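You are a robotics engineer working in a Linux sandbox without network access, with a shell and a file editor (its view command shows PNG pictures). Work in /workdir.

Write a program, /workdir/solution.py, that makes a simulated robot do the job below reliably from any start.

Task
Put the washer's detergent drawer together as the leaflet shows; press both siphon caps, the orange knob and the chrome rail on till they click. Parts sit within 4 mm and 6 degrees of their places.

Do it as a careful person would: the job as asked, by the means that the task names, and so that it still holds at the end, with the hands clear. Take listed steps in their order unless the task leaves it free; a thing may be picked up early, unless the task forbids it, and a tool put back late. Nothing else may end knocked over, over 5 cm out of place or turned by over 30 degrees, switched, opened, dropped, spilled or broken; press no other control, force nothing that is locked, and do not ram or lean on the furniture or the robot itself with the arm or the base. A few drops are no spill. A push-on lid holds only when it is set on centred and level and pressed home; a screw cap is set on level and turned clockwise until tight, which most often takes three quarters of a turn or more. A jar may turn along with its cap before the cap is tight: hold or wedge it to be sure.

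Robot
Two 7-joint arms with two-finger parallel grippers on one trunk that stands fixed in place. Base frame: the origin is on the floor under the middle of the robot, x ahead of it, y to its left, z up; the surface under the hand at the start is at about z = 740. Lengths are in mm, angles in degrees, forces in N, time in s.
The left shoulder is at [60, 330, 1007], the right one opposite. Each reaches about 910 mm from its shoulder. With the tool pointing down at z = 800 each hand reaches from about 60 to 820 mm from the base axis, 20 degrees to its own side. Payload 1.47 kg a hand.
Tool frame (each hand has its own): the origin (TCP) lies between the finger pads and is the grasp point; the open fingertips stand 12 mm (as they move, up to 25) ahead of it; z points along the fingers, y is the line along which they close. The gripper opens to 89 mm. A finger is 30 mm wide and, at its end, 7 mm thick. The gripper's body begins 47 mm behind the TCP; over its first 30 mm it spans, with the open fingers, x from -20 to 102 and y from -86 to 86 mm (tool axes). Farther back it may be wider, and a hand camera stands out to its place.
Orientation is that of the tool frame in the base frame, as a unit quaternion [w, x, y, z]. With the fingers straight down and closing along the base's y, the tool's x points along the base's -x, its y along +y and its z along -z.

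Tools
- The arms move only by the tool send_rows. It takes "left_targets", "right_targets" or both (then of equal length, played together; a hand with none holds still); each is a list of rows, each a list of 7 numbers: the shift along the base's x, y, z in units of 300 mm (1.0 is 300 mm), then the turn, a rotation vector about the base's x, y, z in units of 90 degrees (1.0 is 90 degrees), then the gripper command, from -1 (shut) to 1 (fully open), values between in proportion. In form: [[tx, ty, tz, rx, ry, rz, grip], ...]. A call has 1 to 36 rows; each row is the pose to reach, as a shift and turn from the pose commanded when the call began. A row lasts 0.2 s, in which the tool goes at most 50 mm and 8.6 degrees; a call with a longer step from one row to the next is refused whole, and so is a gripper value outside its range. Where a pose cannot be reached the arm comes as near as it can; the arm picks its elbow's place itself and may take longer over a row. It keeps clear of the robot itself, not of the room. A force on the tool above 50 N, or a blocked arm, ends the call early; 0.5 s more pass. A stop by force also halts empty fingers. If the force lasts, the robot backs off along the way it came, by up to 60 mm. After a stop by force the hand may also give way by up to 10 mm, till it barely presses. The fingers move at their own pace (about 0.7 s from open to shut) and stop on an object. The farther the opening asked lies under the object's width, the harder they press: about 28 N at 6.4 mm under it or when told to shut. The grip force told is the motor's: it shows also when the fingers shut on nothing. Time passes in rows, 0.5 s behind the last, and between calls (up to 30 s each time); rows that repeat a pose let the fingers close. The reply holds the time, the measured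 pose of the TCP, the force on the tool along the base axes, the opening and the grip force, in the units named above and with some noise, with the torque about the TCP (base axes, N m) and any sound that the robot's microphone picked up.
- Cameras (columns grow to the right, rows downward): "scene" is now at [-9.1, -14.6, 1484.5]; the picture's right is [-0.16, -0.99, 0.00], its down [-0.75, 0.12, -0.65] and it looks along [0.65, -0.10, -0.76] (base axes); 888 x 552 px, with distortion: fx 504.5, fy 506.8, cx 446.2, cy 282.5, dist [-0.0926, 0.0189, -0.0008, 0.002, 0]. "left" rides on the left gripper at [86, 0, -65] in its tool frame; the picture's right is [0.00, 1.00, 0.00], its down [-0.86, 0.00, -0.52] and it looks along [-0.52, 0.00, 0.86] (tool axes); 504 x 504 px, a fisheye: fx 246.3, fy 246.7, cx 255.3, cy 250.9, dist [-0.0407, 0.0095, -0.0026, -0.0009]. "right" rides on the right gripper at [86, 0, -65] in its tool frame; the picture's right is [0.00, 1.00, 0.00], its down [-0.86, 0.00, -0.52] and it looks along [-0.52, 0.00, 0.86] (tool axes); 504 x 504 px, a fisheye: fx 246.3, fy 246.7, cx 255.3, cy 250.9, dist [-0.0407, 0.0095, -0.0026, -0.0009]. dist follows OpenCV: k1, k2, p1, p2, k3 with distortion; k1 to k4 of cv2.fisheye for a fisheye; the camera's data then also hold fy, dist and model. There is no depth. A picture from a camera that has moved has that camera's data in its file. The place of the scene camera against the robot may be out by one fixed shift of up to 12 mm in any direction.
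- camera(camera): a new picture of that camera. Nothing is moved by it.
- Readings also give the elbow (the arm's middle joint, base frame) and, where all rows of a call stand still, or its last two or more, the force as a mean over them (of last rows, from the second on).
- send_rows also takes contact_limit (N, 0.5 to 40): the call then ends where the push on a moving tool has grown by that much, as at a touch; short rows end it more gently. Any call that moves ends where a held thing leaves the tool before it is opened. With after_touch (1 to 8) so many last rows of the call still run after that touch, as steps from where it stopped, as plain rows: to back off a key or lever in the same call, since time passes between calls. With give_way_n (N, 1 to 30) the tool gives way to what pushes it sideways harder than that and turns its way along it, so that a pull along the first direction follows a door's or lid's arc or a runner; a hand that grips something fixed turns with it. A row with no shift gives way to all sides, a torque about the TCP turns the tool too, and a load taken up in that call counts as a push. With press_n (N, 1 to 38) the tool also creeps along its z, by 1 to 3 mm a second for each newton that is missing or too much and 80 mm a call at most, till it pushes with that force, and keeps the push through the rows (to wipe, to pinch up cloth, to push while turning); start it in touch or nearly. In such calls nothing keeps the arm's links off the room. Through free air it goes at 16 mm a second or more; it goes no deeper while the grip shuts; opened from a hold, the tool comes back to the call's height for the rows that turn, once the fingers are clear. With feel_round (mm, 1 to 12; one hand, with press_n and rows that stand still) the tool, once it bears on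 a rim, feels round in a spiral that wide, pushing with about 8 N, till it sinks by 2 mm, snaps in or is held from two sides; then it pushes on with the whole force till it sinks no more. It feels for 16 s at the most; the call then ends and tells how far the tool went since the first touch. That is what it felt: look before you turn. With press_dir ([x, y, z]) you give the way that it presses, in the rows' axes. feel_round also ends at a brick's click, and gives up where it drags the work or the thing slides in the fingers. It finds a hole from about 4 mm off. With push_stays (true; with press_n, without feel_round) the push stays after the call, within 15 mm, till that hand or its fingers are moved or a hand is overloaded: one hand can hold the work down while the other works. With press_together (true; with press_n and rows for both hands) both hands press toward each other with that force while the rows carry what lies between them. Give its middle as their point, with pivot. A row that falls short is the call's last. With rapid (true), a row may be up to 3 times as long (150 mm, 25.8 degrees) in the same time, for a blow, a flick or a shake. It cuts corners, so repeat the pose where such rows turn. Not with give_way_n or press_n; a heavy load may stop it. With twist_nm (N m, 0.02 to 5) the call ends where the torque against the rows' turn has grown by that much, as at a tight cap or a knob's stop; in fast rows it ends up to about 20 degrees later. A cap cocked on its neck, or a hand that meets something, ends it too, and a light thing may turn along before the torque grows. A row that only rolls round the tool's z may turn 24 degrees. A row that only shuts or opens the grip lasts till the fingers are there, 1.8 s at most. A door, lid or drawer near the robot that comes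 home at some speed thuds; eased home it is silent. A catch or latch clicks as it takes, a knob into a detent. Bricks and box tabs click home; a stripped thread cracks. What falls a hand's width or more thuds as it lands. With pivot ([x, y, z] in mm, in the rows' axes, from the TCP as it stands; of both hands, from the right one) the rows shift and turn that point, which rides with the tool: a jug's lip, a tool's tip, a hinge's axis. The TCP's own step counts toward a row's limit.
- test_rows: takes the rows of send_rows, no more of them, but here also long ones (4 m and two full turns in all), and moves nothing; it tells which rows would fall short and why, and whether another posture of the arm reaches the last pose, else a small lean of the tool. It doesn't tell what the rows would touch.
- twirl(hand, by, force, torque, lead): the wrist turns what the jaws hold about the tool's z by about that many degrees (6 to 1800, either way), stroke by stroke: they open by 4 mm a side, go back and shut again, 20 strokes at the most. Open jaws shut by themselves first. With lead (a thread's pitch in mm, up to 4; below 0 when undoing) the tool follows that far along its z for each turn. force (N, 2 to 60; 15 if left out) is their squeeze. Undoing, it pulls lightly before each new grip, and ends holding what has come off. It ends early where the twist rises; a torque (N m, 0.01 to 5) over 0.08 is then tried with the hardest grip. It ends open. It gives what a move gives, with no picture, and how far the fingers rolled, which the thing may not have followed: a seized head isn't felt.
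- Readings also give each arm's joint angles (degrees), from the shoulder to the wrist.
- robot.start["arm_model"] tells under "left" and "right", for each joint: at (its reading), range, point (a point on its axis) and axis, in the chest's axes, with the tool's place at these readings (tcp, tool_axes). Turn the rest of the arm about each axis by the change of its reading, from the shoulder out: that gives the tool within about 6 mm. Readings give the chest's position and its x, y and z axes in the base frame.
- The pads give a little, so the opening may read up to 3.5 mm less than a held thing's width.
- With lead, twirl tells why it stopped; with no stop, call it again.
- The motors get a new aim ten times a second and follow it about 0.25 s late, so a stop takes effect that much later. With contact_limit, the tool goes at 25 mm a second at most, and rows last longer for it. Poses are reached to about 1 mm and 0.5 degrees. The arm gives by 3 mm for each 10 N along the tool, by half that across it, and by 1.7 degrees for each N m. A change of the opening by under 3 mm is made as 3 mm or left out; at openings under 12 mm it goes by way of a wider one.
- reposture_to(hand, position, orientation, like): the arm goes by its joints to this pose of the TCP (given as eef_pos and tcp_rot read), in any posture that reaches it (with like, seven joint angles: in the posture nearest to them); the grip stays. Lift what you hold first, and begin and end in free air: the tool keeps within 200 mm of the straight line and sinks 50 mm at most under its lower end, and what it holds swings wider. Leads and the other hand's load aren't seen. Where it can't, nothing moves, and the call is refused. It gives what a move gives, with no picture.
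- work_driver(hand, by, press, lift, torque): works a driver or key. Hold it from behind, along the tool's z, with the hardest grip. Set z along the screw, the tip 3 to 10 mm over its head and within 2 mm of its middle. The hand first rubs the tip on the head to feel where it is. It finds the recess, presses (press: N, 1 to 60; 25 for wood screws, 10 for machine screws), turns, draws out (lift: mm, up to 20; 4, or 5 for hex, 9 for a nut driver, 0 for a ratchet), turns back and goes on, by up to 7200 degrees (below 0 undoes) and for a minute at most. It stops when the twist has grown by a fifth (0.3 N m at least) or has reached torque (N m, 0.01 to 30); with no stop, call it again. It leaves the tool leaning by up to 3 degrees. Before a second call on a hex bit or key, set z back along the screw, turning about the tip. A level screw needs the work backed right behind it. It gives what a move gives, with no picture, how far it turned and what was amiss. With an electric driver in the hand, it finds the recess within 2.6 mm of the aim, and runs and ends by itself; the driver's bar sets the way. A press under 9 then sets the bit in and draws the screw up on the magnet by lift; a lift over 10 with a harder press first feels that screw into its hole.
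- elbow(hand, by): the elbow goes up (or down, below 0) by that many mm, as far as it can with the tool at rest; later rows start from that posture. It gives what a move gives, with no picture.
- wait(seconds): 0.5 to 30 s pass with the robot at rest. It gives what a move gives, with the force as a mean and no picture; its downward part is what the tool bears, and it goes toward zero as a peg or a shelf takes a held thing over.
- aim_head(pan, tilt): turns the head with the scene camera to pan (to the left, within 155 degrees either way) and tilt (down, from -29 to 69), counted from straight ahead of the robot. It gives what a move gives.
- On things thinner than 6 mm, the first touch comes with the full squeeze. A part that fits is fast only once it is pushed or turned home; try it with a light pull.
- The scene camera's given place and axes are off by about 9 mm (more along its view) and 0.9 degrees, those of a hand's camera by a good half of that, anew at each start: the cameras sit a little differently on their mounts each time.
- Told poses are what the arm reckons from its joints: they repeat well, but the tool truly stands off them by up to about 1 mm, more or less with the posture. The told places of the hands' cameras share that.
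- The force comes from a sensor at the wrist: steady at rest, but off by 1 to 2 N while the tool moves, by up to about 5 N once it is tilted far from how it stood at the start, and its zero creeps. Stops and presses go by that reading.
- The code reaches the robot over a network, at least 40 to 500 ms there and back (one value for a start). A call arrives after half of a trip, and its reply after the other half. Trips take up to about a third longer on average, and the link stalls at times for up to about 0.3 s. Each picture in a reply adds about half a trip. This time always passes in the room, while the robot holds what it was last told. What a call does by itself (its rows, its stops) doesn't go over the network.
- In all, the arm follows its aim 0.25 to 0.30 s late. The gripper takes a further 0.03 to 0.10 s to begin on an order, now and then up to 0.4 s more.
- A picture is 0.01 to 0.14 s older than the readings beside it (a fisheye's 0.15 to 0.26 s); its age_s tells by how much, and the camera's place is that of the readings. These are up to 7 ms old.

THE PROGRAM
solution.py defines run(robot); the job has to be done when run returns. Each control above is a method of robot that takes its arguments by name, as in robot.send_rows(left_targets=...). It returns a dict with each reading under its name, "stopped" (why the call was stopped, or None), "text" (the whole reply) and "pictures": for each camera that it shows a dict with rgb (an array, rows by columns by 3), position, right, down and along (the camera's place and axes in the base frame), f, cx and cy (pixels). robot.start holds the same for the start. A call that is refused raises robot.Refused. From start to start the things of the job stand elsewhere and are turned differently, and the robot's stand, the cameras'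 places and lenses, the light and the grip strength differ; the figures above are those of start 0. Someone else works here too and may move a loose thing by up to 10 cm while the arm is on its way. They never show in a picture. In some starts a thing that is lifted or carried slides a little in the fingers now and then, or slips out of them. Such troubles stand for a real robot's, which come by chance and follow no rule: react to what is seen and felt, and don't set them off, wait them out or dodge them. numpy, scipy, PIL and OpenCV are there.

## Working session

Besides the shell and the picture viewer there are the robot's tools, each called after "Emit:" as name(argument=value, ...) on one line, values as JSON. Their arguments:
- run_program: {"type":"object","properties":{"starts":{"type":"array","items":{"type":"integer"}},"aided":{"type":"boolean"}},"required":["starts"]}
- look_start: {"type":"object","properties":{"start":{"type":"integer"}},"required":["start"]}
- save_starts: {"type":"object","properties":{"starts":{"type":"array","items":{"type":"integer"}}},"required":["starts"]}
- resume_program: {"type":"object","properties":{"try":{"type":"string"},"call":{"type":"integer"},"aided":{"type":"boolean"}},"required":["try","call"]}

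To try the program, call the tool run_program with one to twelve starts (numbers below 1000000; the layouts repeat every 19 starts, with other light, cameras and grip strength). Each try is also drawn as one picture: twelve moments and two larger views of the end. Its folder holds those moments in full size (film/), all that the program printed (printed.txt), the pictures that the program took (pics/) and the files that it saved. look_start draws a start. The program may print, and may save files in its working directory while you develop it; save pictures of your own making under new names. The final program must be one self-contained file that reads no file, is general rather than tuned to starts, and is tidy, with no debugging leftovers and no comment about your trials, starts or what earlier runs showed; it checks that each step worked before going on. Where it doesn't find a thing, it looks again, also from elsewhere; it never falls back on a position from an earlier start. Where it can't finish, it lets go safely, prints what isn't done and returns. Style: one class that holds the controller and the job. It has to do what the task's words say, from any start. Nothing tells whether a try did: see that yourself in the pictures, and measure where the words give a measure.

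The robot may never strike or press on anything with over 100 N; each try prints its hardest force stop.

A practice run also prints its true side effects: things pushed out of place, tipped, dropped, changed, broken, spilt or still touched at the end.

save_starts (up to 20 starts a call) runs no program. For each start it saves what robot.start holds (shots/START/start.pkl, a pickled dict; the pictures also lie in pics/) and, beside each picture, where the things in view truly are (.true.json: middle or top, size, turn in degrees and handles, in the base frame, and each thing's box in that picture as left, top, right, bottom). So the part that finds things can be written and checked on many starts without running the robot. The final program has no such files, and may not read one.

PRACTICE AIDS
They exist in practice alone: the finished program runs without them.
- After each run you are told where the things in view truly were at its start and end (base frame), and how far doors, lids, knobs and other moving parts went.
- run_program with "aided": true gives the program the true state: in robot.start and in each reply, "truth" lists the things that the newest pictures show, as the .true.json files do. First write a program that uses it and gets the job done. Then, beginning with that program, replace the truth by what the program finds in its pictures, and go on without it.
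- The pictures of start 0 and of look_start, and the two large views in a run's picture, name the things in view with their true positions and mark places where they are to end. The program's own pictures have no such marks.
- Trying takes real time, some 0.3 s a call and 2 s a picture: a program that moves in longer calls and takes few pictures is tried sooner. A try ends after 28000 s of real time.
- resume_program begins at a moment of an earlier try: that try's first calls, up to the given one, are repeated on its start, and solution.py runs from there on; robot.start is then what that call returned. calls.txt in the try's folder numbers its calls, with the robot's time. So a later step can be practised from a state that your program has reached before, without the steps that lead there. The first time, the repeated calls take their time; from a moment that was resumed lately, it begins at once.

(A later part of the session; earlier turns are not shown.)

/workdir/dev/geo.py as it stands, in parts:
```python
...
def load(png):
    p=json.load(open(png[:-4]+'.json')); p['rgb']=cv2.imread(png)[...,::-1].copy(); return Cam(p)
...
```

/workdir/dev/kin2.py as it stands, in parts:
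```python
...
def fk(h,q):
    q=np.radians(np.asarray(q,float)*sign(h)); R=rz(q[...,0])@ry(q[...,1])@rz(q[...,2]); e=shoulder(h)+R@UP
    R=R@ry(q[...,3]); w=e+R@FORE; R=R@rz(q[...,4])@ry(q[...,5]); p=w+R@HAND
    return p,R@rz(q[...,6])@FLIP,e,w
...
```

```bash
mkdir -p /workdir/src; cd /workdir
cat > build.sh <<'E'
#!/bin/bash
cd /workdir; cat src/[0-9]*.py > main.py; python3 -c "import ast;ast.parse(open('main.py').read())"
E
chmod +x build.sh
cat > src/1_geom.py <<'E'
"""Assembles the washer's detergent drawer in the order of its leaflet.

The drawer shell is first set down where both hands reach it. Each part is then found by fitting
a model of its outline to the pictures, picked up, measured against the shell by both hand cameras,
lowered into its place by touch, pressed home where it snaps on, and checked.

Lengths are in mm, angles in degrees, poses are 4 x 4 matrices. A part's own frame has its origin
in the middle of its underside, with the axes of the shell: x right, y to the back, z up.
"""
from collections import namedtuple
from itertools import product

import cv2
import numpy as np
from scipy.spatial import ConvexHull
from scipy.spatial.transform import Rotation

# ---------------------------------------------------------------- poses

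X, Y, Z = np.eye(3)


def frame(position=(0, 0, 0), axes=np.eye(3)):
    pose = np.eye(4)
    pose[:3, :3], pose[:3, 3] = axes, position
    return pose


def spin(vector):
    return Rotation.from_rotvec(np.asarray(vector, float), degrees=True).as_matrix()


def spin_vector(axes):
    return Rotation.from_matrix(axes[:3, :3]).as_rotvec(degrees=True)


def level(x, y, z, yaw=0.0):
    return frame((x, y, z), spin(Z * yaw))


def shifted(pose, shift):
    return frame(pose[:3, 3] + shift, pose[:3, :3])


def moved(pose, points):
    return np.asarray(points, float) @ pose[:3, :3].T + pose[:3, 3]


def nudged(pose, step, centre):
    """The pose shifted by step[:3] and turned by step[3:6] about centre, all in base axes."""
    turn = spin(step[3:6])
    return frame(turn @ (pose[:3, 3] - centre) + centre + step[:3], turn @ pose[:3, :3])


def unit(vector):
    return vector / (np.linalg.norm(vector, axis=-1, keepdims=True) + 1e-12)


def wrap(angle):
    return (angle + 180) % 360 - 180


def bearing(vector):
    return np.degrees(np.arctan2(vector[1], vector[0]))


def angle_between(a, b):
    return np.degrees(np.arccos(np.clip(unit(a) @ unit(b), -1, 1)))


inverse = np.linalg.inv
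length = np.linalg.norm

# ---------------------------------------------------------------- shapes: unions of convex solids

Shape = namedtuple("Shape", "solids planes corners centre points tangents face_a face_b")


def box(xs, ys, zs, bevel=0.0):
    corners = np.array(list(product(xs, ys, zs)), float)
    inward = bevel * np.sign(corners.mean(0) - corners)
    return np.vstack([corners + inward * keep for keep in 1 - np.eye(3)]) if bevel else corners


def lathe(profile, x=0.0, y=0.0):
    angles = np.radians(np.arange(0, 360, 12))
    return np.array([(x + r * np.cos(a), y + r * np.sin(a), z) for r, z in profile for a in angles])


def planes_of(solid):
    return np.unique(ConvexHull(solid).equations.round(5), axis=0)


def planes_at(pose, planes):
    to_own = inverse(pose)
    return [faces @ to_own for faces in planes]


def clearance(points, planes):
    """For each point, about how far it lies outside the nearest solid."""
    return np.min([(points @ faces[:, :3].T + faces[:, 3]).max(1) for faces in planes], axis=0)


def shape(*solids, spacing=2.0):
    """Samples the outer edges of the solids, with the normals of the two faces at each."""
    planes = [planes_of(solid) for solid in solids]
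    samples = []
    for solid in solids:
        hull = ConvexHull(solid)
        for i, neighbours in enumerate(hull.neighbors):
            for k, j in enumerate(neighbours):
                a, b = hull.equations[[i, j], :3]
                if j > i and a @ b < 0.9999:
                    start, end = solid[np.delete(hull.simplices[i], k)]
                    count = max(1, round(length(end - start) / spacing))
                    samples += [(start + (end - start) * (n + 0.5) / count, unit(end - start), a, b)
                                for n in range(count)]
    points, tangents, a, b = np.array(samples).transpose(1, 0, 2)
    outer = (clearance(points + 0.4 * a - 0.2 * b, planes) > 0) & (clearance(points + 0.4 * b - 0.2 * a, planes) > 0)
    corners = np.vstack(solids)
    centre = (corners.min(0) + corners.max(0)) / 2
    return Shape(solids, planes, corners, centre, points[outer], tangents[outer], a[outer], b[outer])


def slide_plate(half):
    return shape(box((-half, half), (-1.75, 1.75), (0, 45)), box((-13, 13), (-6, 6), (45, 62), 1))


CAP = shape(lathe([(9, 0), (9, 30)]), lathe([(9, 30), (13, 34), (13, 52.5), (11.5, 54)]))
TRAY = shape(*[box(xs, ys, (0, 18)) for xs, ys in (((-125, 125), (-120, -116)), ((-125, 125), (116, 120)),
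                                                   ((-125, -121), (-116, 116)), ((121, 125), (-116, 116)))], spacing=6)
SHAPES = {
    "shell": shape(
        box((-80, 80), (-100, -97.5), (0, 50)), box((-80, 80), (97.5, 100), (0, 50)),
        *[box((x - 1.25, x + 1.25), (-97.5, 97.5), (0, 50)) for x in (-78.75, -20.25, 26.75, 78.75)],
        box((-19, 25.5), (-8.5, -6), (0, 50)), box((28, 77.5), (-32.5, -30), (0, 30)),
        box((-77.5, -21.5), (56, 97.5), (47.5, 50)), box((-75, 75), (-118, -100), (0, 2.5)),
        box((-58, -42), (-106, -100), (2.5, 44)), box((42, 58), (-106, -100), (2.5, 44)), spacing=3),
    "left tray": TRAY,
    "right tray": TRAY,
    "blue cap": CAP,
    "pink cap": CAP,
    "gate": slide_plate(27),
    "divider": slide_plate(24),
    "insert": shape(box((-23, 23), (-30, 30), (0, 58), 1.5)),
    "cover": shape(box((-21, 21), (-43, 43), (0, 7)), box((-24.5, 24.5), (-46, 46), (7, 10)),
                   box((-7, 7), (-15, 15), (10, 25), 1)),
    "knob": shape(lathe([(12, 0), (12, 14), (10.5, 15.5)])),
    "panel": shape(box((-95, 95), (-6, 6), (0, 70)), box((-39, 39), (-2.5, 2.5), (70, 77)),
                   box((-62, -38), (6, 14.5), (0, 46)), box((38, 62), (6, 14.5), (0, 46)), spacing=3),
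    "rail": shape(box((-55, 55), (-11, 11), (0, 15))),
}

E
cat > src/2_vision.py <<'E'
# ---------------------------------------------------------------- pictures

View = namedtuple("View", "rgb pose lens fisheye grey blockers")
Fit = namedtuple("Fit", "pose score matches")

# Colours as log chroma (red against blue, green against both), counted from grey.
WOOD = np.array([0.31, 0.04])
COLOURS = {"blue cap": (-0.63, 0.05), "pink cap": (0.24, -0.36), "gate": (-0.64, 0.39), "divider": (0.94, 0.38),
           "insert": (-0.02, 0.45), "cover": (-0.69, 0.07), "knob": (0.90, 0.12)}


def project(view, points):
    local = (np.asarray(points, float) - view.pose[:3, 3]) @ view.pose[:3, :3]
    fx, fy, cx, cy, *k = view.lens
    x, y, z = np.moveaxis(local, -1, 0)
    if view.fisheye:
        radius = np.hypot(x, y) + 1e-9
        t = np.arctan2(radius, z)
        scale = t * np.polyval([*k[3::-1], 1], t * t) / radius
        u, v = x * scale, y * scale
    else:
        x, y = x / np.maximum(z, 1), y / np.maximum(z, 1)
        r2 = x * x + y * y
        scale = np.polyval([k[4], k[1], k[0], 1], r2)
        u = x * scale + 2 * k[2] * x * y + k[3] * (r2 + 2 * x * x)
        v = y * scale + 2 * k[3] * x * y + k[2] * (r2 + 2 * y * y)
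    return np.stack([fx * u + cx, fy * v + cy], -1)


def on_height(view, pixel, height):
    """Where the pixel's ray meets the level plane of that height; None if it points away."""
    fx, fy, cx, cy, *k = view.lens
    matrix = np.array([[fx, 0, cx], [0, fy, cy], [0, 0, 1]])
    undistort = cv2.fisheye.undistortPoints if view.fisheye else cv2.undistortPoints
    ray = view.pose[:3, :3] @ np.append(undistort(np.array([[pixel]], float), matrix, np.array(k)), 1)
    return view.pose[:3, 3] + ray * (height - view.pose[2, 3]) / ray[2] if unit(ray)[2] < -0.1 else None


def in_picture(view, pixels):
    size = np.array(view.rgb.shape[1::-1])
    inside = ((pixels > 6) & (pixels < size - 6)).all(-1)
    return inside & (length(pixels - view.lens[2:4], axis=-1) < 250) if view.fisheye else inside


def sample(image, pixels):
    pixels = np.clip(pixels, -9, 9999).astype(np.float32)
    return cv2.remap(image, pixels[..., 0], pixels[..., 1], cv2.INTER_CUBIC, borderMode=cv2.BORDER_REPLICATE)


def chroma(rgb):
    r, g, b = np.moveaxis(np.log(np.maximum(rgb, 0) + np.float32(8)), -1, 0)
    return np.stack([(r - b) / 2 ** 0.5, (2 * g - r - b) / 6 ** 0.5], -1)


def likeness(rgb, grey, colour):
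    """0 to 1: how much the pixels look like that colour."""
    colour = np.asarray(colour)
    tint = chroma(rgb) - grey
    along = tint @ colour / (colour @ colour)
    across = np.abs(tint @ [-colour[1], colour[0]]) / (colour @ colour)
    least, spread = (0.5, 0.13) if angle_between(colour, WOOD) < 30 else (0.25, 0.25)
    return (np.clip((along - least) / 0.25, 0, 1) * np.clip(2 - across / (spread * np.maximum(along, 0.5)), 0, 1)
            * np.clip((rgb.max(-1) - 15) / 15, 0, 1))


def hidden(eye, points, planes):
    """Which points lie behind one of the solids, seen from the eye."""
    blocked = np.zeros(len(points), bool)
    for faces in planes:
        start = faces[:, :3] @ eye + faces[:, 3] + 0.1
        slope = (points - eye) @ faces[:, :3].T + 1e-9
        cross = -start / slope
        blocked |= np.where(slope < 0, cross, 0).max(1) < np.minimum(np.where(slope > 0, cross, 1).min(1), 1)
    return blocked


def outline_mask(view, solids, size=None, corner=(0, 0)):
    mask = np.zeros(size or view.rgb.shape[:2], np.uint8)
    for solid in solids:
        pixels = np.clip((project(view, solid) - corner) * 8, -3e4, 3e4).astype(np.int32)
        cv2.fillConvexPoly(mask, cv2.convexHull(pixels), 1, shift=3)
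    return mask


def find_edges(name, pose, view, reach, others):
    """Looks up to reach pixels across each visible edge of the model for its edge in the picture.

    Returns the model's points, the pixels found, the directions across, and a weight for each.
    """
    model = SHAPES[name]
    eye = moved(inverse(pose), view.pose[:3, 3])
    sees_a, sees_b = (((eye - model.points) * face).sum(1) > 0 for face in (model.face_a, model.face_b))
    outward = model.face_a + model.face_b
    if name == "shell":
        use = (model.face_a[:, 2] > 0.9) | (model.face_b[:, 2] > 0.9)
        outward = outward * [1, 1, 0]
    else:
        use = sees_a != sees_b if name in COLOURS or model is TRAY else sees_a | sees_b
    own = model.points[use]
    points = moved(pose, own)
    pixels = project(view, points)
    seen = in_picture(view, pixels)
    seen &= ~hidden(view.pose[:3, 3], points, planes_at(pose, model.planes) + others + view.blockers)
    if not seen.any():
        return own[:0], pixels[:0], pixels[:0], np.zeros(0)
    own, pixels = own[seen], pixels[seen]
    across = unit(project(view, moved(pose, own + 0.1 * model.tangents[use][seen])) - pixels) @ [[0, 1], [-1, 0]]
    out = project(view, moved(pose, own + 0.1 * outward[use][seen])) - pixels
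    across *= np.where((across * out).sum(1) < 0, -1, 1)[:, None]
    offsets = np.arange(-reach - 2, reach + 2.1, 0.5)
    line = pixels[:, None] + offsets[:, None] * across[:, None]
    along = across[:, None] @ [[0, 1], [-1, 0]]
    image = view.rgb.astype(np.float32)
    profile = sum(sample(image, line + side * along) for side in (-1, 0, 1)) / 3
    step = profile[:, 3:-5] - profile[:, 5:-3]
    if name == "shell":
        strength = np.maximum(step[..., 2], 0)
    else:
        strength = length(step, axis=2) / 3 ** 0.5
    if name in COLOURS:
        like = likeness(profile, view.grey, COLOURS[name])
        inner, outer = like[:, :-8], like[:, 8:]
        favour = np.clip(2 * (np.maximum(inner, like[:, 1:-7]) - outer), 0, 1)
    else:
        favour = np.clip(2 * step.mean(2) / (-strength - 1e-3), 0, 1) if model is TRAY else np.ones_like(strength)
    offsets = offsets[4:-4]
    peak = np.zeros_like(strength, bool)
    peak[:, 1:-1] = (strength[:, 1:-1] >= strength[:, :-2]) & (strength[:, 1:-1] > strength[:, 2:])
    merit = peak * favour * strength / (strength + 12)
    best = np.argmax(merit * np.exp(-0.7 * (offsets / reach) ** 2), 1).clip(1, len(offsets) - 2)
    index = np.arange(len(best))
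    before, top, after = (strength[index, best + k] for k in (-1, 0, 1))
    found = offsets[best] + np.clip(0.25 * (before - after) / np.minimum(before - 2 * top + after, -1e-3), -0.25, 0.25)
    return own, pixels + found[:, None] * across, across, np.clip(2.5 * merit[index, best] - 0.4, 0, 1)


def misses(view, pose, match):
    own, pixels, across, _ = match
    return ((project(view, moved(pose, own)) - pixels) * across).sum(1)


def solve(residuals, start, spread, weights, scale):
    """Robust least squares; spread is how far each unknown is expected to lie from zero."""
    x = np.array(start, float)
    for _ in range(4):
        now = residuals(x)
        slopes = np.array([(residuals(x + 0.01 * e) - now) / 0.01 for e in np.eye(len(x))])
        weighted = slopes * weights / (1 + (now / scale) ** 2)
        x -= np.linalg.solve(weighted @ slopes.T + np.diag(spread ** -2.0), weighted @ now + x / spread ** 2)
    return x


def fit(name, guess, views, spread, others=(), reaches=(8, 5, 3, 2, 2), axes=np.eye(3)):
    """Moves the model onto its edges in the views; spread counts along and about the given axes.

    The score is the share of the visible edges that are found where the model has them.
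    """
    centre = moved(guess, SHAPES[name].centre)

    def pose_at(step):
        return nudged(guess, np.r_[axes @ step[:3], axes @ step[3:]], centre)

    def residuals(step):
        pose = pose_at(step)
        return np.concatenate([misses(view, pose, match) for view, match in zip(views, matches)])

    x = np.zeros(6)
    for reach in reaches:
        matches = [find_edges(name, pose_at(x), view, reach, list(others)) for view in views]
        weights = np.concatenate([match[3] for match in matches])
        if len(weights) < 12:
            return Fit(guess, 0.0, matches)
        x = solve(residuals, x, np.array(spread, float), weights, max(0.6, reach / 3))
    return Fit(pose_at(x), float(np.mean(weights * (np.abs(residuals(x)) < 1))), matches)


def from_above(view, centre, half, height, cell):
    """The picture as a map of the plane at that height (rows along x), its valid part, and its points."""
    xs, ys = (c + np.arange(-h, h, cell) for c, h in zip(centre, half))
    points = np.dstack([*np.meshgrid(xs, ys, indexing="ij"), np.full((len(xs), len(ys)), height)])
    pixels = project(view, points)
    return sample(view.rgb.astype(np.float32), pixels), in_picture(view, pixels), points


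def outline_guesses(name, rest, view, centre, half, count):
    """Poses at which the top edges of a thing, resting so, best match the picture's edges."""
    model = SHAPES[name]
    cell = {"shell": 2.5, "panel": 2.0, "rail": 1.5}.get(name, 4.0)
    points, a, b = moved(rest, model.points), model.face_a @ rest[:3, :3].T, model.face_b @ rest[:3, :3].T
    top = (a[:, 2] > 0.9) | (b[:, 2] > 0.9)
    heights, counts = np.unique(points[top, 2].round(), return_counts=True)
    height = heights[counts.argmax()]
    top &= np.abs(points[:, 2] - height) < 1
    if model is TRAY:
        top &= (points * (a + b))[:, :2].sum(1) > 0
    spots, outward = points[top, :2] @ [1, 1j], unit((a + b)[top, :2]) @ [1, 1j]
    radius = int(np.abs(spots).max() / cell) + 2
    image, valid, grid = from_above(view, centre, np.add(half, radius * cell), height, cell)
    image = cv2.GaussianBlur(np.log(np.maximum(image[..., 0 if model is TRAY else 2], 0) + 20), (0, 0), 0.8)
    slope = (cv2.Sobel(image, -1, 0, 1) + 1j * cv2.Sobel(image, -1, 1, 0)) * valid
    slope /= np.abs(slope) + (0.25 if name == "rail" else 0.8)
    if name == "rail":
        slope, power = slope ** 2, 2
    else:
        slope, power = slope if model is TRAY else -slope, 1
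    field = np.dstack([slope.real, slope.imag]).astype(np.float32)
    guesses = []
    for yaw in np.arange(0, 360 if name == "shell" else 180, 3.0):
        turn = np.exp(1j * np.radians(yaw))
        cells, sign = spots * turn / cell + radius * (1 + 1j), (outward * turn) ** power
        pattern = np.zeros((2 * radius + 1, 2 * radius + 1, 2), np.float32)
        for dx, dy in product((0, 1), (0, 1)):
            i, j = cells.real.astype(int) + dx, cells.imag.astype(int) + dy
            share = sign * (1 - np.abs(cells.real - i)) * (1 - np.abs(cells.imag - j))
            np.add.at(pattern, (i, j), np.c_[share.real, share.imag])
        scores = cv2.matchTemplate(field, pattern, cv2.TM_CCORR)
        for _ in range(2):
            _, score, _, (j, i) = cv2.minMaxLoc(scores)
            guesses.append((score, level(*grid[i + radius, j + radius, :2], 0, yaw) @ rest))
            cv2.circle(scores, (j, i), int(20 / cell), -1e9, -1)
    chosen = []
    for _, pose in sorted(guesses, key=lambda guess: -guess[0]):
        if len(chosen) < count and all(length(pose[:3, 3] - other[:3, 3]) > 12
                                       or length(spin_vector(pose @ inverse(other))) > 15 for other in chosen):
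            chosen.append(pose)
    return chosen


def colour_guesses(name, rests, view, floor, known):
    """(overlap, pose) for each patch of the part's colour: the resting pose whose outline covers it best.

    floor(point) gives the height of what a thing there rests on; known are solids to leave out.
    """
    model = SHAPES[name]
    mask = (likeness(cv2.GaussianBlur(view.rgb, (0, 0), 0.7), view.grey, COLOURS[name]) > 0.5).astype(np.uint8)
    mask = cv2.morphologyEx(mask * (1 - outline_mask(view, known)), cv2.MORPH_CLOSE, np.ones((3, 3)))
    count, labels, stats, middles = cv2.connectedComponentsWithStats(mask)
    guesses = []
    for label in range(1, count):
        x, y, w, h, area = stats[label]
        spot = on_height(view, middles[label], floor(None) + 15) if area > 25 else None
        if spot is None:
            continue
        cell = length(spot - view.pose[:3, 3]) / view.lens[0]
        if not 0.45 < np.hypot(w, h) * cell / np.ptp(model.corners, axis=0).max() < 2.2:
            continue
        pad = max(w, h) // 2
        patch = np.pad(labels[y:y + h, x:x + w] == label, pad)
        corner = np.array([x - pad, y - pad])
        tried = []
        for rest, yaw in product(rests, range(0, 360, 15)):
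            pose, aim = level(0, 0, floor(spot), yaw) @ rest, middles[label]
            for _ in range(2):
                middle = moved(pose, model.centre)
                target = on_height(view, aim, middle[2])
                pose = shifted(pose, (spot if target is None else target) - middle)
                drawn = outline_mask(view, [moved(pose, solid) for solid in model.solids], patch.shape, corner)
                moments = cv2.moments(drawn)
                aim = aim + middles[label] - corner - np.divide([moments["m10"], moments["m01"]], moments["m00"] + 1e-9)
            tried.append(((drawn & patch).sum() / (drawn | patch).sum(), pose))
        guesses += sorted(tried, key=lambda guess: -guess[0])[:3]
    return sorted(guesses, key=lambda guess: -guess[0])


E
./build.sh
cat > dev/dv.py <<'E'
import sys,json,glob,pickle; sys.path.insert(0,'/workdir')
from main import *
np.set_printoptions(suppress=True,precision=2,linewidth=170)
TN={'detergent drawer shell':'shell','liquid gate':'gate','drawer divider':'divider','prewash insert':'insert','softener cover':'cover','drawer front panel':'panel','blue siphon cap':'blue cap','pink siphon cap':'pink cap','release knob':'knob','chrome grip rail':'rail','drawer front tray':'right tray','drawer insert tray':'left tray'}
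def lv(png,cal=None,grey=None):
    p=json.load(open(png[:-4]+'.json')); rgb=cv2.imread(png)[...,::-1].copy()
    P=frame(p['position'],Rotation.from_matrix(np.array([p['right'],p['down'],p['along']]).T).as_matrix())
    if cal is not None: P=P@frame(cal[:3],spin(cal[3:6]).T)
    v=View(rgb,P,np.array([p['f'],p['fy'],p['cx'],p['cy'],*p['dist']]),p['model']=='fisheye',None,[])
    if grey is None:
        im,ok,_=from_above(v,(380,0),(70,400),740,5); grey=np.median(chroma(im[ok]),0)-WOOD
    return v._replace(grey=grey)
def truth(s):
    T={}
    for c in ('scene','left','right'):
        for t in json.load(open(f'/workdir/shots/{s}/pics/000_{c}.true.json'))['things']:
            if t['name'] in TN: T[TN[t['name']]]=t
    return T
def tpose(n,t):
    P=level(0,0,0,t['yaw'])
    if 'cap' in n: P=P@frame(axes=spin(Y*-90))
    return shifted(P,np.array(t['centre'])-moved(P,SHAPES[n].centre))
def draw(view,n,pose,match,s=3,pad=12,size=None):
    px=project(view,moved(pose,SHAPES[n].corners)); lo=np.clip(px.min(0)-pad,0,view.rgb.shape[1]-30).astype(int); hi=np.maximum(px.max(0)+pad,lo+20).astype(int)
    im=view.rgb[lo[1]:hi[1],lo[0]:hi[0],::-1]
    if im.size==0: return np.zeros((20,20,3),np.uint8)
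    if size: s=size/max(im.shape[:2])
    im=cv2.resize(im,None,fx=s,fy=s,interpolation=cv2.INTER_CUBIC)
    if match is not None and len(match[0]):
        r=misses(view,pose,match)
        for p,w,e in zip(project(view,moved(pose,match[0])),match[3],r):
            cv2.circle(im,tuple(np.round(((p-lo+.5)*s-.5)*8).astype(int)),8,(0,255,0) if w>.3 and abs(e)<1 else (0,0,255),-1,cv2.LINE_AA,3)
    return im
def sheet(f,rows):
    rs=[]
    for r in rows:
        h=max(i.shape[0] for i in r); rs.append(np.hstack([cv2.copyMakeBorder(i,0,h-i.shape[0]+3,0,3,0) for i in r]))
    w=max(r.shape[1] for r in rs); cv2.imwrite(f,np.vstack([cv2.copyMakeBorder(r,0,0,0,w-r.shape[1],0) for r in rs]))
def show(P): return np.r_[P[:3,3],spin_vector(P)].round(2)
E
cat > /tmp/t1.py <<'E'
import sys; sys.path.insert(0,'/workdir/dev')
from dv import *
import time
run='/workdir/runs/005_start9'; cal=json.load(open(run+'/cal.json')); T=truth(9)
def V(h,*ids):
    g=lv(f'{run}/pics/000_{h}.png').grey; return [lv(f'{run}/pics/{i:03d}_{h}.png',np.array(cal[h]),g) for i in ids]
rows=[];row=[]
for n,vs in (('shell',V('right',8,13,15,26,31)),('insert',V('right',58,61,81)),('cover',V('right',63,66,78)),('rail',V('right',66,68,70,73,78)),('panel',V('right',68,70,73,76)),('gate',V('left',93,100,102,122)),('divider',V('left',95,98,105)),('knob',V('left',86,88,110)),('pink cap',V('left',88,107,117)),('blue cap',V('left',90,98,102,122)),('left tray',V('left',112,114))):
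    g=tpose(n,T[n]); t=time.time()
    f=fit(n,g,vs,(5,5,3,3,3,5)); print(n,round(f.score,2),(moved(f.pose,SHAPES[n].centre)-T[n]['centre']),spin_vector(f.pose@inverse(g)),round(time.time()-t,2))
    for v in vs:
        f1=fit(n,g,[v],(5,5,.1,.1,.1,5)); print('     ',round(f1.score,2),moved(f1.pose,SHAPES[n].centre)-moved(f.pose,SHAPES[n].centre),spin_vector(f1.pose@inverse(f.pose))[2].round(2),end='')
    print()
    for v,m in list(zip(vs,f.matches))[:3]:
        row.append(draw(v,n,f.pose,m,size=280))
        if len(row)==6: rows.append(row); row=[]
sheet('/tmp/a.png',rows+[row])
E
python3 /tmp/t1.py
```

```text
shell 0.89 [ 0.84 -0.74 -4.46] [-0.1   0.08  0.01] 0.16
      0.5 [-0.47  1.    4.22] 0.08      0.27 [-0.81  0.65  4.19] 0.58      0.34 [1.18 0.33 4.29] 0.05      0.4 [0.32 1.63 4.21] 0.31      0.43 [-1.04 -2.48  4.23] -0.2
insert 0.56 [-0.06 -0.32 -1.23] [ 1.69  0.15 -0.67] 0.04
      0.91 [ 0.14 -0.77  1.21] 0.21      0.35 [-0.12 -0.1   1.2 ] 0.8      0.55 [0.63 2.06 1.22] 1.78
cover 0.57 [-0.5  -0.51  1.92] [-0.83 -3.01 -0.65] 0.04
      0.71 [-0.65  1.14 -1.94] -0.05      0.61 [ 0.42 -0.12 -1.92] 0.28      0.6 [ 0.46  0.66 -1.92] 0.18
rail 0.68 [ 1.02 -0.86 -0.21] [-1.06 -0.59 -0.5 ] 0.06
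      0.57 [ 0.1  -0.15  0.18] 0.03      0.58 [0.52 0.39 0.19] 0.27      0.6 [-1.21 -0.61  0.19] -1.86      0.81 [-0.11  1.39  0.19] 0.24      0.63 [0.06 0.33 0.16] 0.06
panel 0.61 [ 0.65 -0.82 -0.88] [-0.02 -1.2  -0.62] 0.06
      0.55 [ 0.14 -0.66  0.74] 0.11      0.62 [-0.11 -0.34  0.89] 0.22      0.64 [ 0.15 -0.11  0.9 ] -0.13      0.56 [0.66 0.33 0.84] 0.16
gate 0.41 [-0.93 -0.45 -0.66] [ 0.08 -0.57 -0.35] 0.05
      0.33 [ 0.16 -0.43  0.63] 0.14      0.47 [-0.19 -0.13  0.65] -0.54      0.44 [-2.17  1.38  0.64] 3.18      0.54 [0.85 1.08 0.66] -0.44
divider 0.61 [-0.51 -1.34 -1.42] [0.24 0.11 0.24] 0.04
      0.5 [-0.11 -0.1   1.39] -0.03      0.74 [-0.04  0.53  1.41] -0.66      0.54 [-1.69  1.36  1.4 ] 1.58
knob 0.91 [-0.8  -0.39 -1.33] [ 2.63 -0.02  0.88] 0.03
      1.0 [ 0.18 -0.28  1.33] -0.6      0.91 [-0.11 -0.59  1.32] -3.15      0.84 [-0.54  1.12  1.32] 2.43
pink cap 0.86 [-0.75 -0.31 -0.21] [-3.16  4.42  0.02] 0.03
      0.97 [ 0.14 -0.13  0.22] 0.03      0.82 [-0.73  0.77  0.23] -0.25      0.91 [ 0.04 -0.11  0.23] -0.07
blue cap 0.87 [-0.41 -0.41 -0.39] [-0.79 -2.16 -0.24] 0.04
      1.0 [ 0.06 -0.61  0.39] 0.02      0.88 [0.49 0.9  0.39] 0.29      0.89 [-0.29  0.3   0.39] 0.13      0.88 [-0.27 -0.18  0.4 ] -0.12
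left tray 0.5 [-0.65  0.28 -8.56] [ 0.25 -0.05 -0.04] 0.03
      0.49 [2.94 0.93 8.58] 0.16      0.48 [-2.51  2.91  8.47] -0.07
```

View /tmp/a.png

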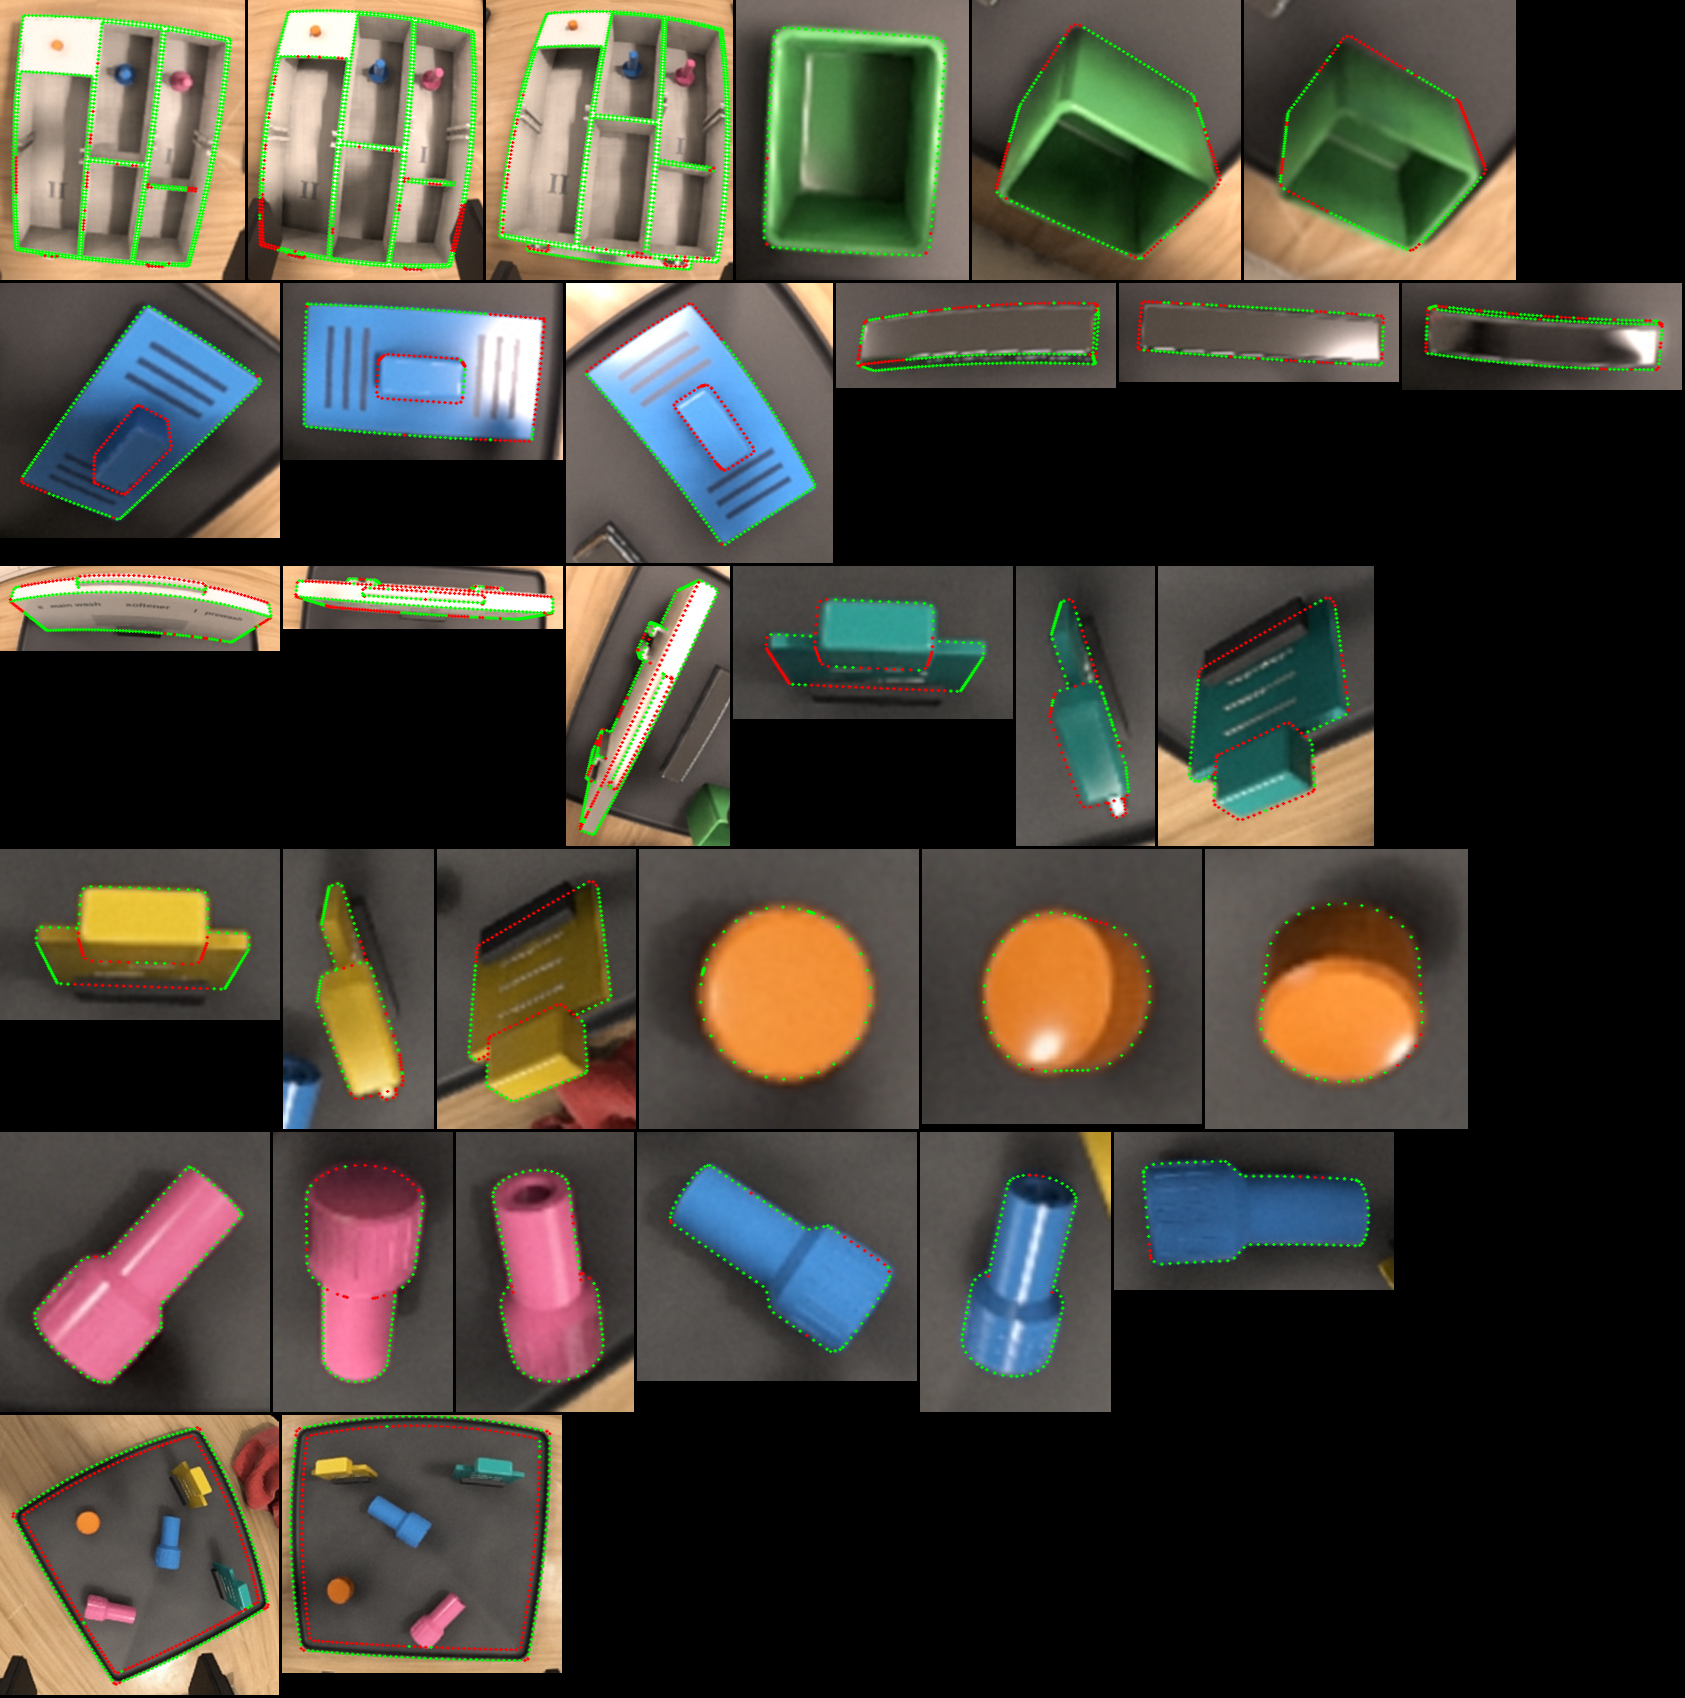

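```bash
cd /workdir
cd dev; python3 -c "
from kin2 import *; from base import *
np.set_printoptions(suppress=True,precision=0,linewidth=150)
def s(h,p,R,t):
    q=best(h,np.array(p,float),R)
    print(t,p,None if q is None else (q,fk(h,q)[2],fk(h,q)[3]))
for p in ([350,200,765],[440,200,765],[350,350,765],[440,330,765]):
  for hd in (-90,-60,-30,0,45):
    s('left',p,T(hd,55),f'regrasp {hd}')
for p in ([420,60,830],[510,-30,830],[510,130,830]):
    s('left',p,T(0,-35),'cap')
s('right',[400,-105,920],T(-90,-29),'obs'); s('left',[410,60,930],T(90,-29),'obs')
"

```

```text
regrasp -90 [350, 200, 765] (array([ -28.,   43.,    6.,  137., -115.,  -51.,    2.]), array([ 272.,  437., 1186.]), array([353., 446., 844.]))
regrasp -60 [350, 200, 765] (array([  1.,  44., -18., 164., -66., -76., -22.]), array([ 300.,  342., 1182.]), array([204., 396., 849.]))
regrasp -30 [350, 200, 765] (array([-83.,  27.,  80., 173., 167.,  43., 148.]), array([ 130.,  465., 1263.]), array([227., 318., 959.]))
regrasp 0 [350, 200, 765] (array([ -46.,   10.,   84.,  173., -134.,   57.,  166.]), array([ 138.,  335., 1294.]), array([190., 218., 967.]))
regrasp 45 [350, 200, 765] (array([ 77.,  44.,  -8., 134., 120., -51.,  -6.]), array([ 121.,   97., 1182.]), array([182.,  21., 845.]))
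regrasp -90 [440, 200, 765] (array([ -32.,   52.,   18.,  114., -128.,  -50.,   26.]), array([ 290.,  454., 1150.]), array([473., 442., 851.]))
regrasp -60 [440, 200, 765] (array([-11.,  41.,  -5., 147., -71., -60.,  -8.]), array([ 286.,  380., 1194.]), array([308., 407., 845.]))
regrasp -30 [440, 200, 765] (array([  0.,  42.,   6., 163., -19., -77., -14.]), array([ 296.,  323., 1189.]), array([219., 306., 846.]))
regrasp 0 [440, 200, 765] (array([ 14.,  46.,  23., 159.,  34., -82.,  -2.]), array([ 291.,  252., 1177.]), array([194., 197., 844.]))
regrasp 45 [440, 200, 765] (array([ 34.,  20.,   9., 141., -81.,  59., 158.]), array([ 180.,  240., 1264.]), array([305., 106., 964.]))
regrasp -90 [350, 350, 765] (array([ -96.,   35.,   58.,  146.,   18.,   50., -140.]), array([  84.,  526., 1230.]), array([301., 519., 954.]))
regrasp -60 [350, 350, 765] (array([ -84.,   47.,   28.,  140., -133.,  -37.,   14.]), array([ 110.,  573., 1171.]), array([244., 571., 846.]))
regrasp -30 [350, 350, 765] (array([-28.,  47., -19., 168., -65., -81., -28.]), array([ 271.,  463., 1170.]), array([124., 440., 852.]))
regrasp 0 [350, 350, 765] (array([  49.,  -55., -118.,  176.,  166.,   36.,  106.]), array([ -71.,  553., 1155.]), array([160., 423., 924.]))
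regrasp 45 [350, 350, 765] (array([ 16.,  47.,  26., 163.,  74., -79.,  24.]), array([ 290.,  239., 1172.]), array([157., 201., 850.]))
regrasp -90 [440, 330, 765] (array([ -89.,   55.,   62.,  134.,    1.,   46., -118.]), array([ 109.,  583., 1156.]), array([373., 512., 936.]))
regrasp -60 [440, 330, 765] (array([ -53.,   45.,   13.,  132., -109.,  -47.,    8.]), array([ 217.,  517., 1177.]), array([326., 548., 845.]))
regrasp -30 [440, 330, 765] (array([-21.,  41., -10., 159., -53., -71., -14.]), array([ 274.,  422., 1193.]), array([219., 436., 846.]))
regrasp 0 [440, 330, 765] (array([  0.,  45.,   0., 166.,   0., -86.,   0.]), array([ 304.,  330., 1178.]), array([194., 330., 844.]))
regrasp 45 [440, 330, 765] (array([ 28.,  41.,  10., 147.,  77., -63.,   8.]), array([ 261.,  213., 1193.]), array([259., 164., 845.]))
cap [420, 60, 830] (array([  1.,  35.,  34., 100.,   0.,  80.,  34.]), array([ 263.,  299., 1222.]), array([ 510.,  102., 1068.]))
cap [510, -30, 830] (array([17., 62., 31., 51., -6., 99., 40.]), array([ 320.,  222., 1103.]), array([ 604.,   19., 1066.]))
cap [510, 130, 830] (array([ 6., 42., 17., 82.,  1., 90., 22.]), array([ 290.,  289., 1191.]), array([ 594.,  158., 1073.]))
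obs [400, -105, 920] (array([  7., -15.,  15., 145.,  44.,  47.,  82.]), array([  31., -320., 1303.]), array([ 325., -215., 1141.]))
obs [410, 60, 930] (array([  9., -11.,  19., 140.,  43.,  45.,  88.]), array([  51.,  314., 1304.]), array([ 334.,  177., 1147.]))
```

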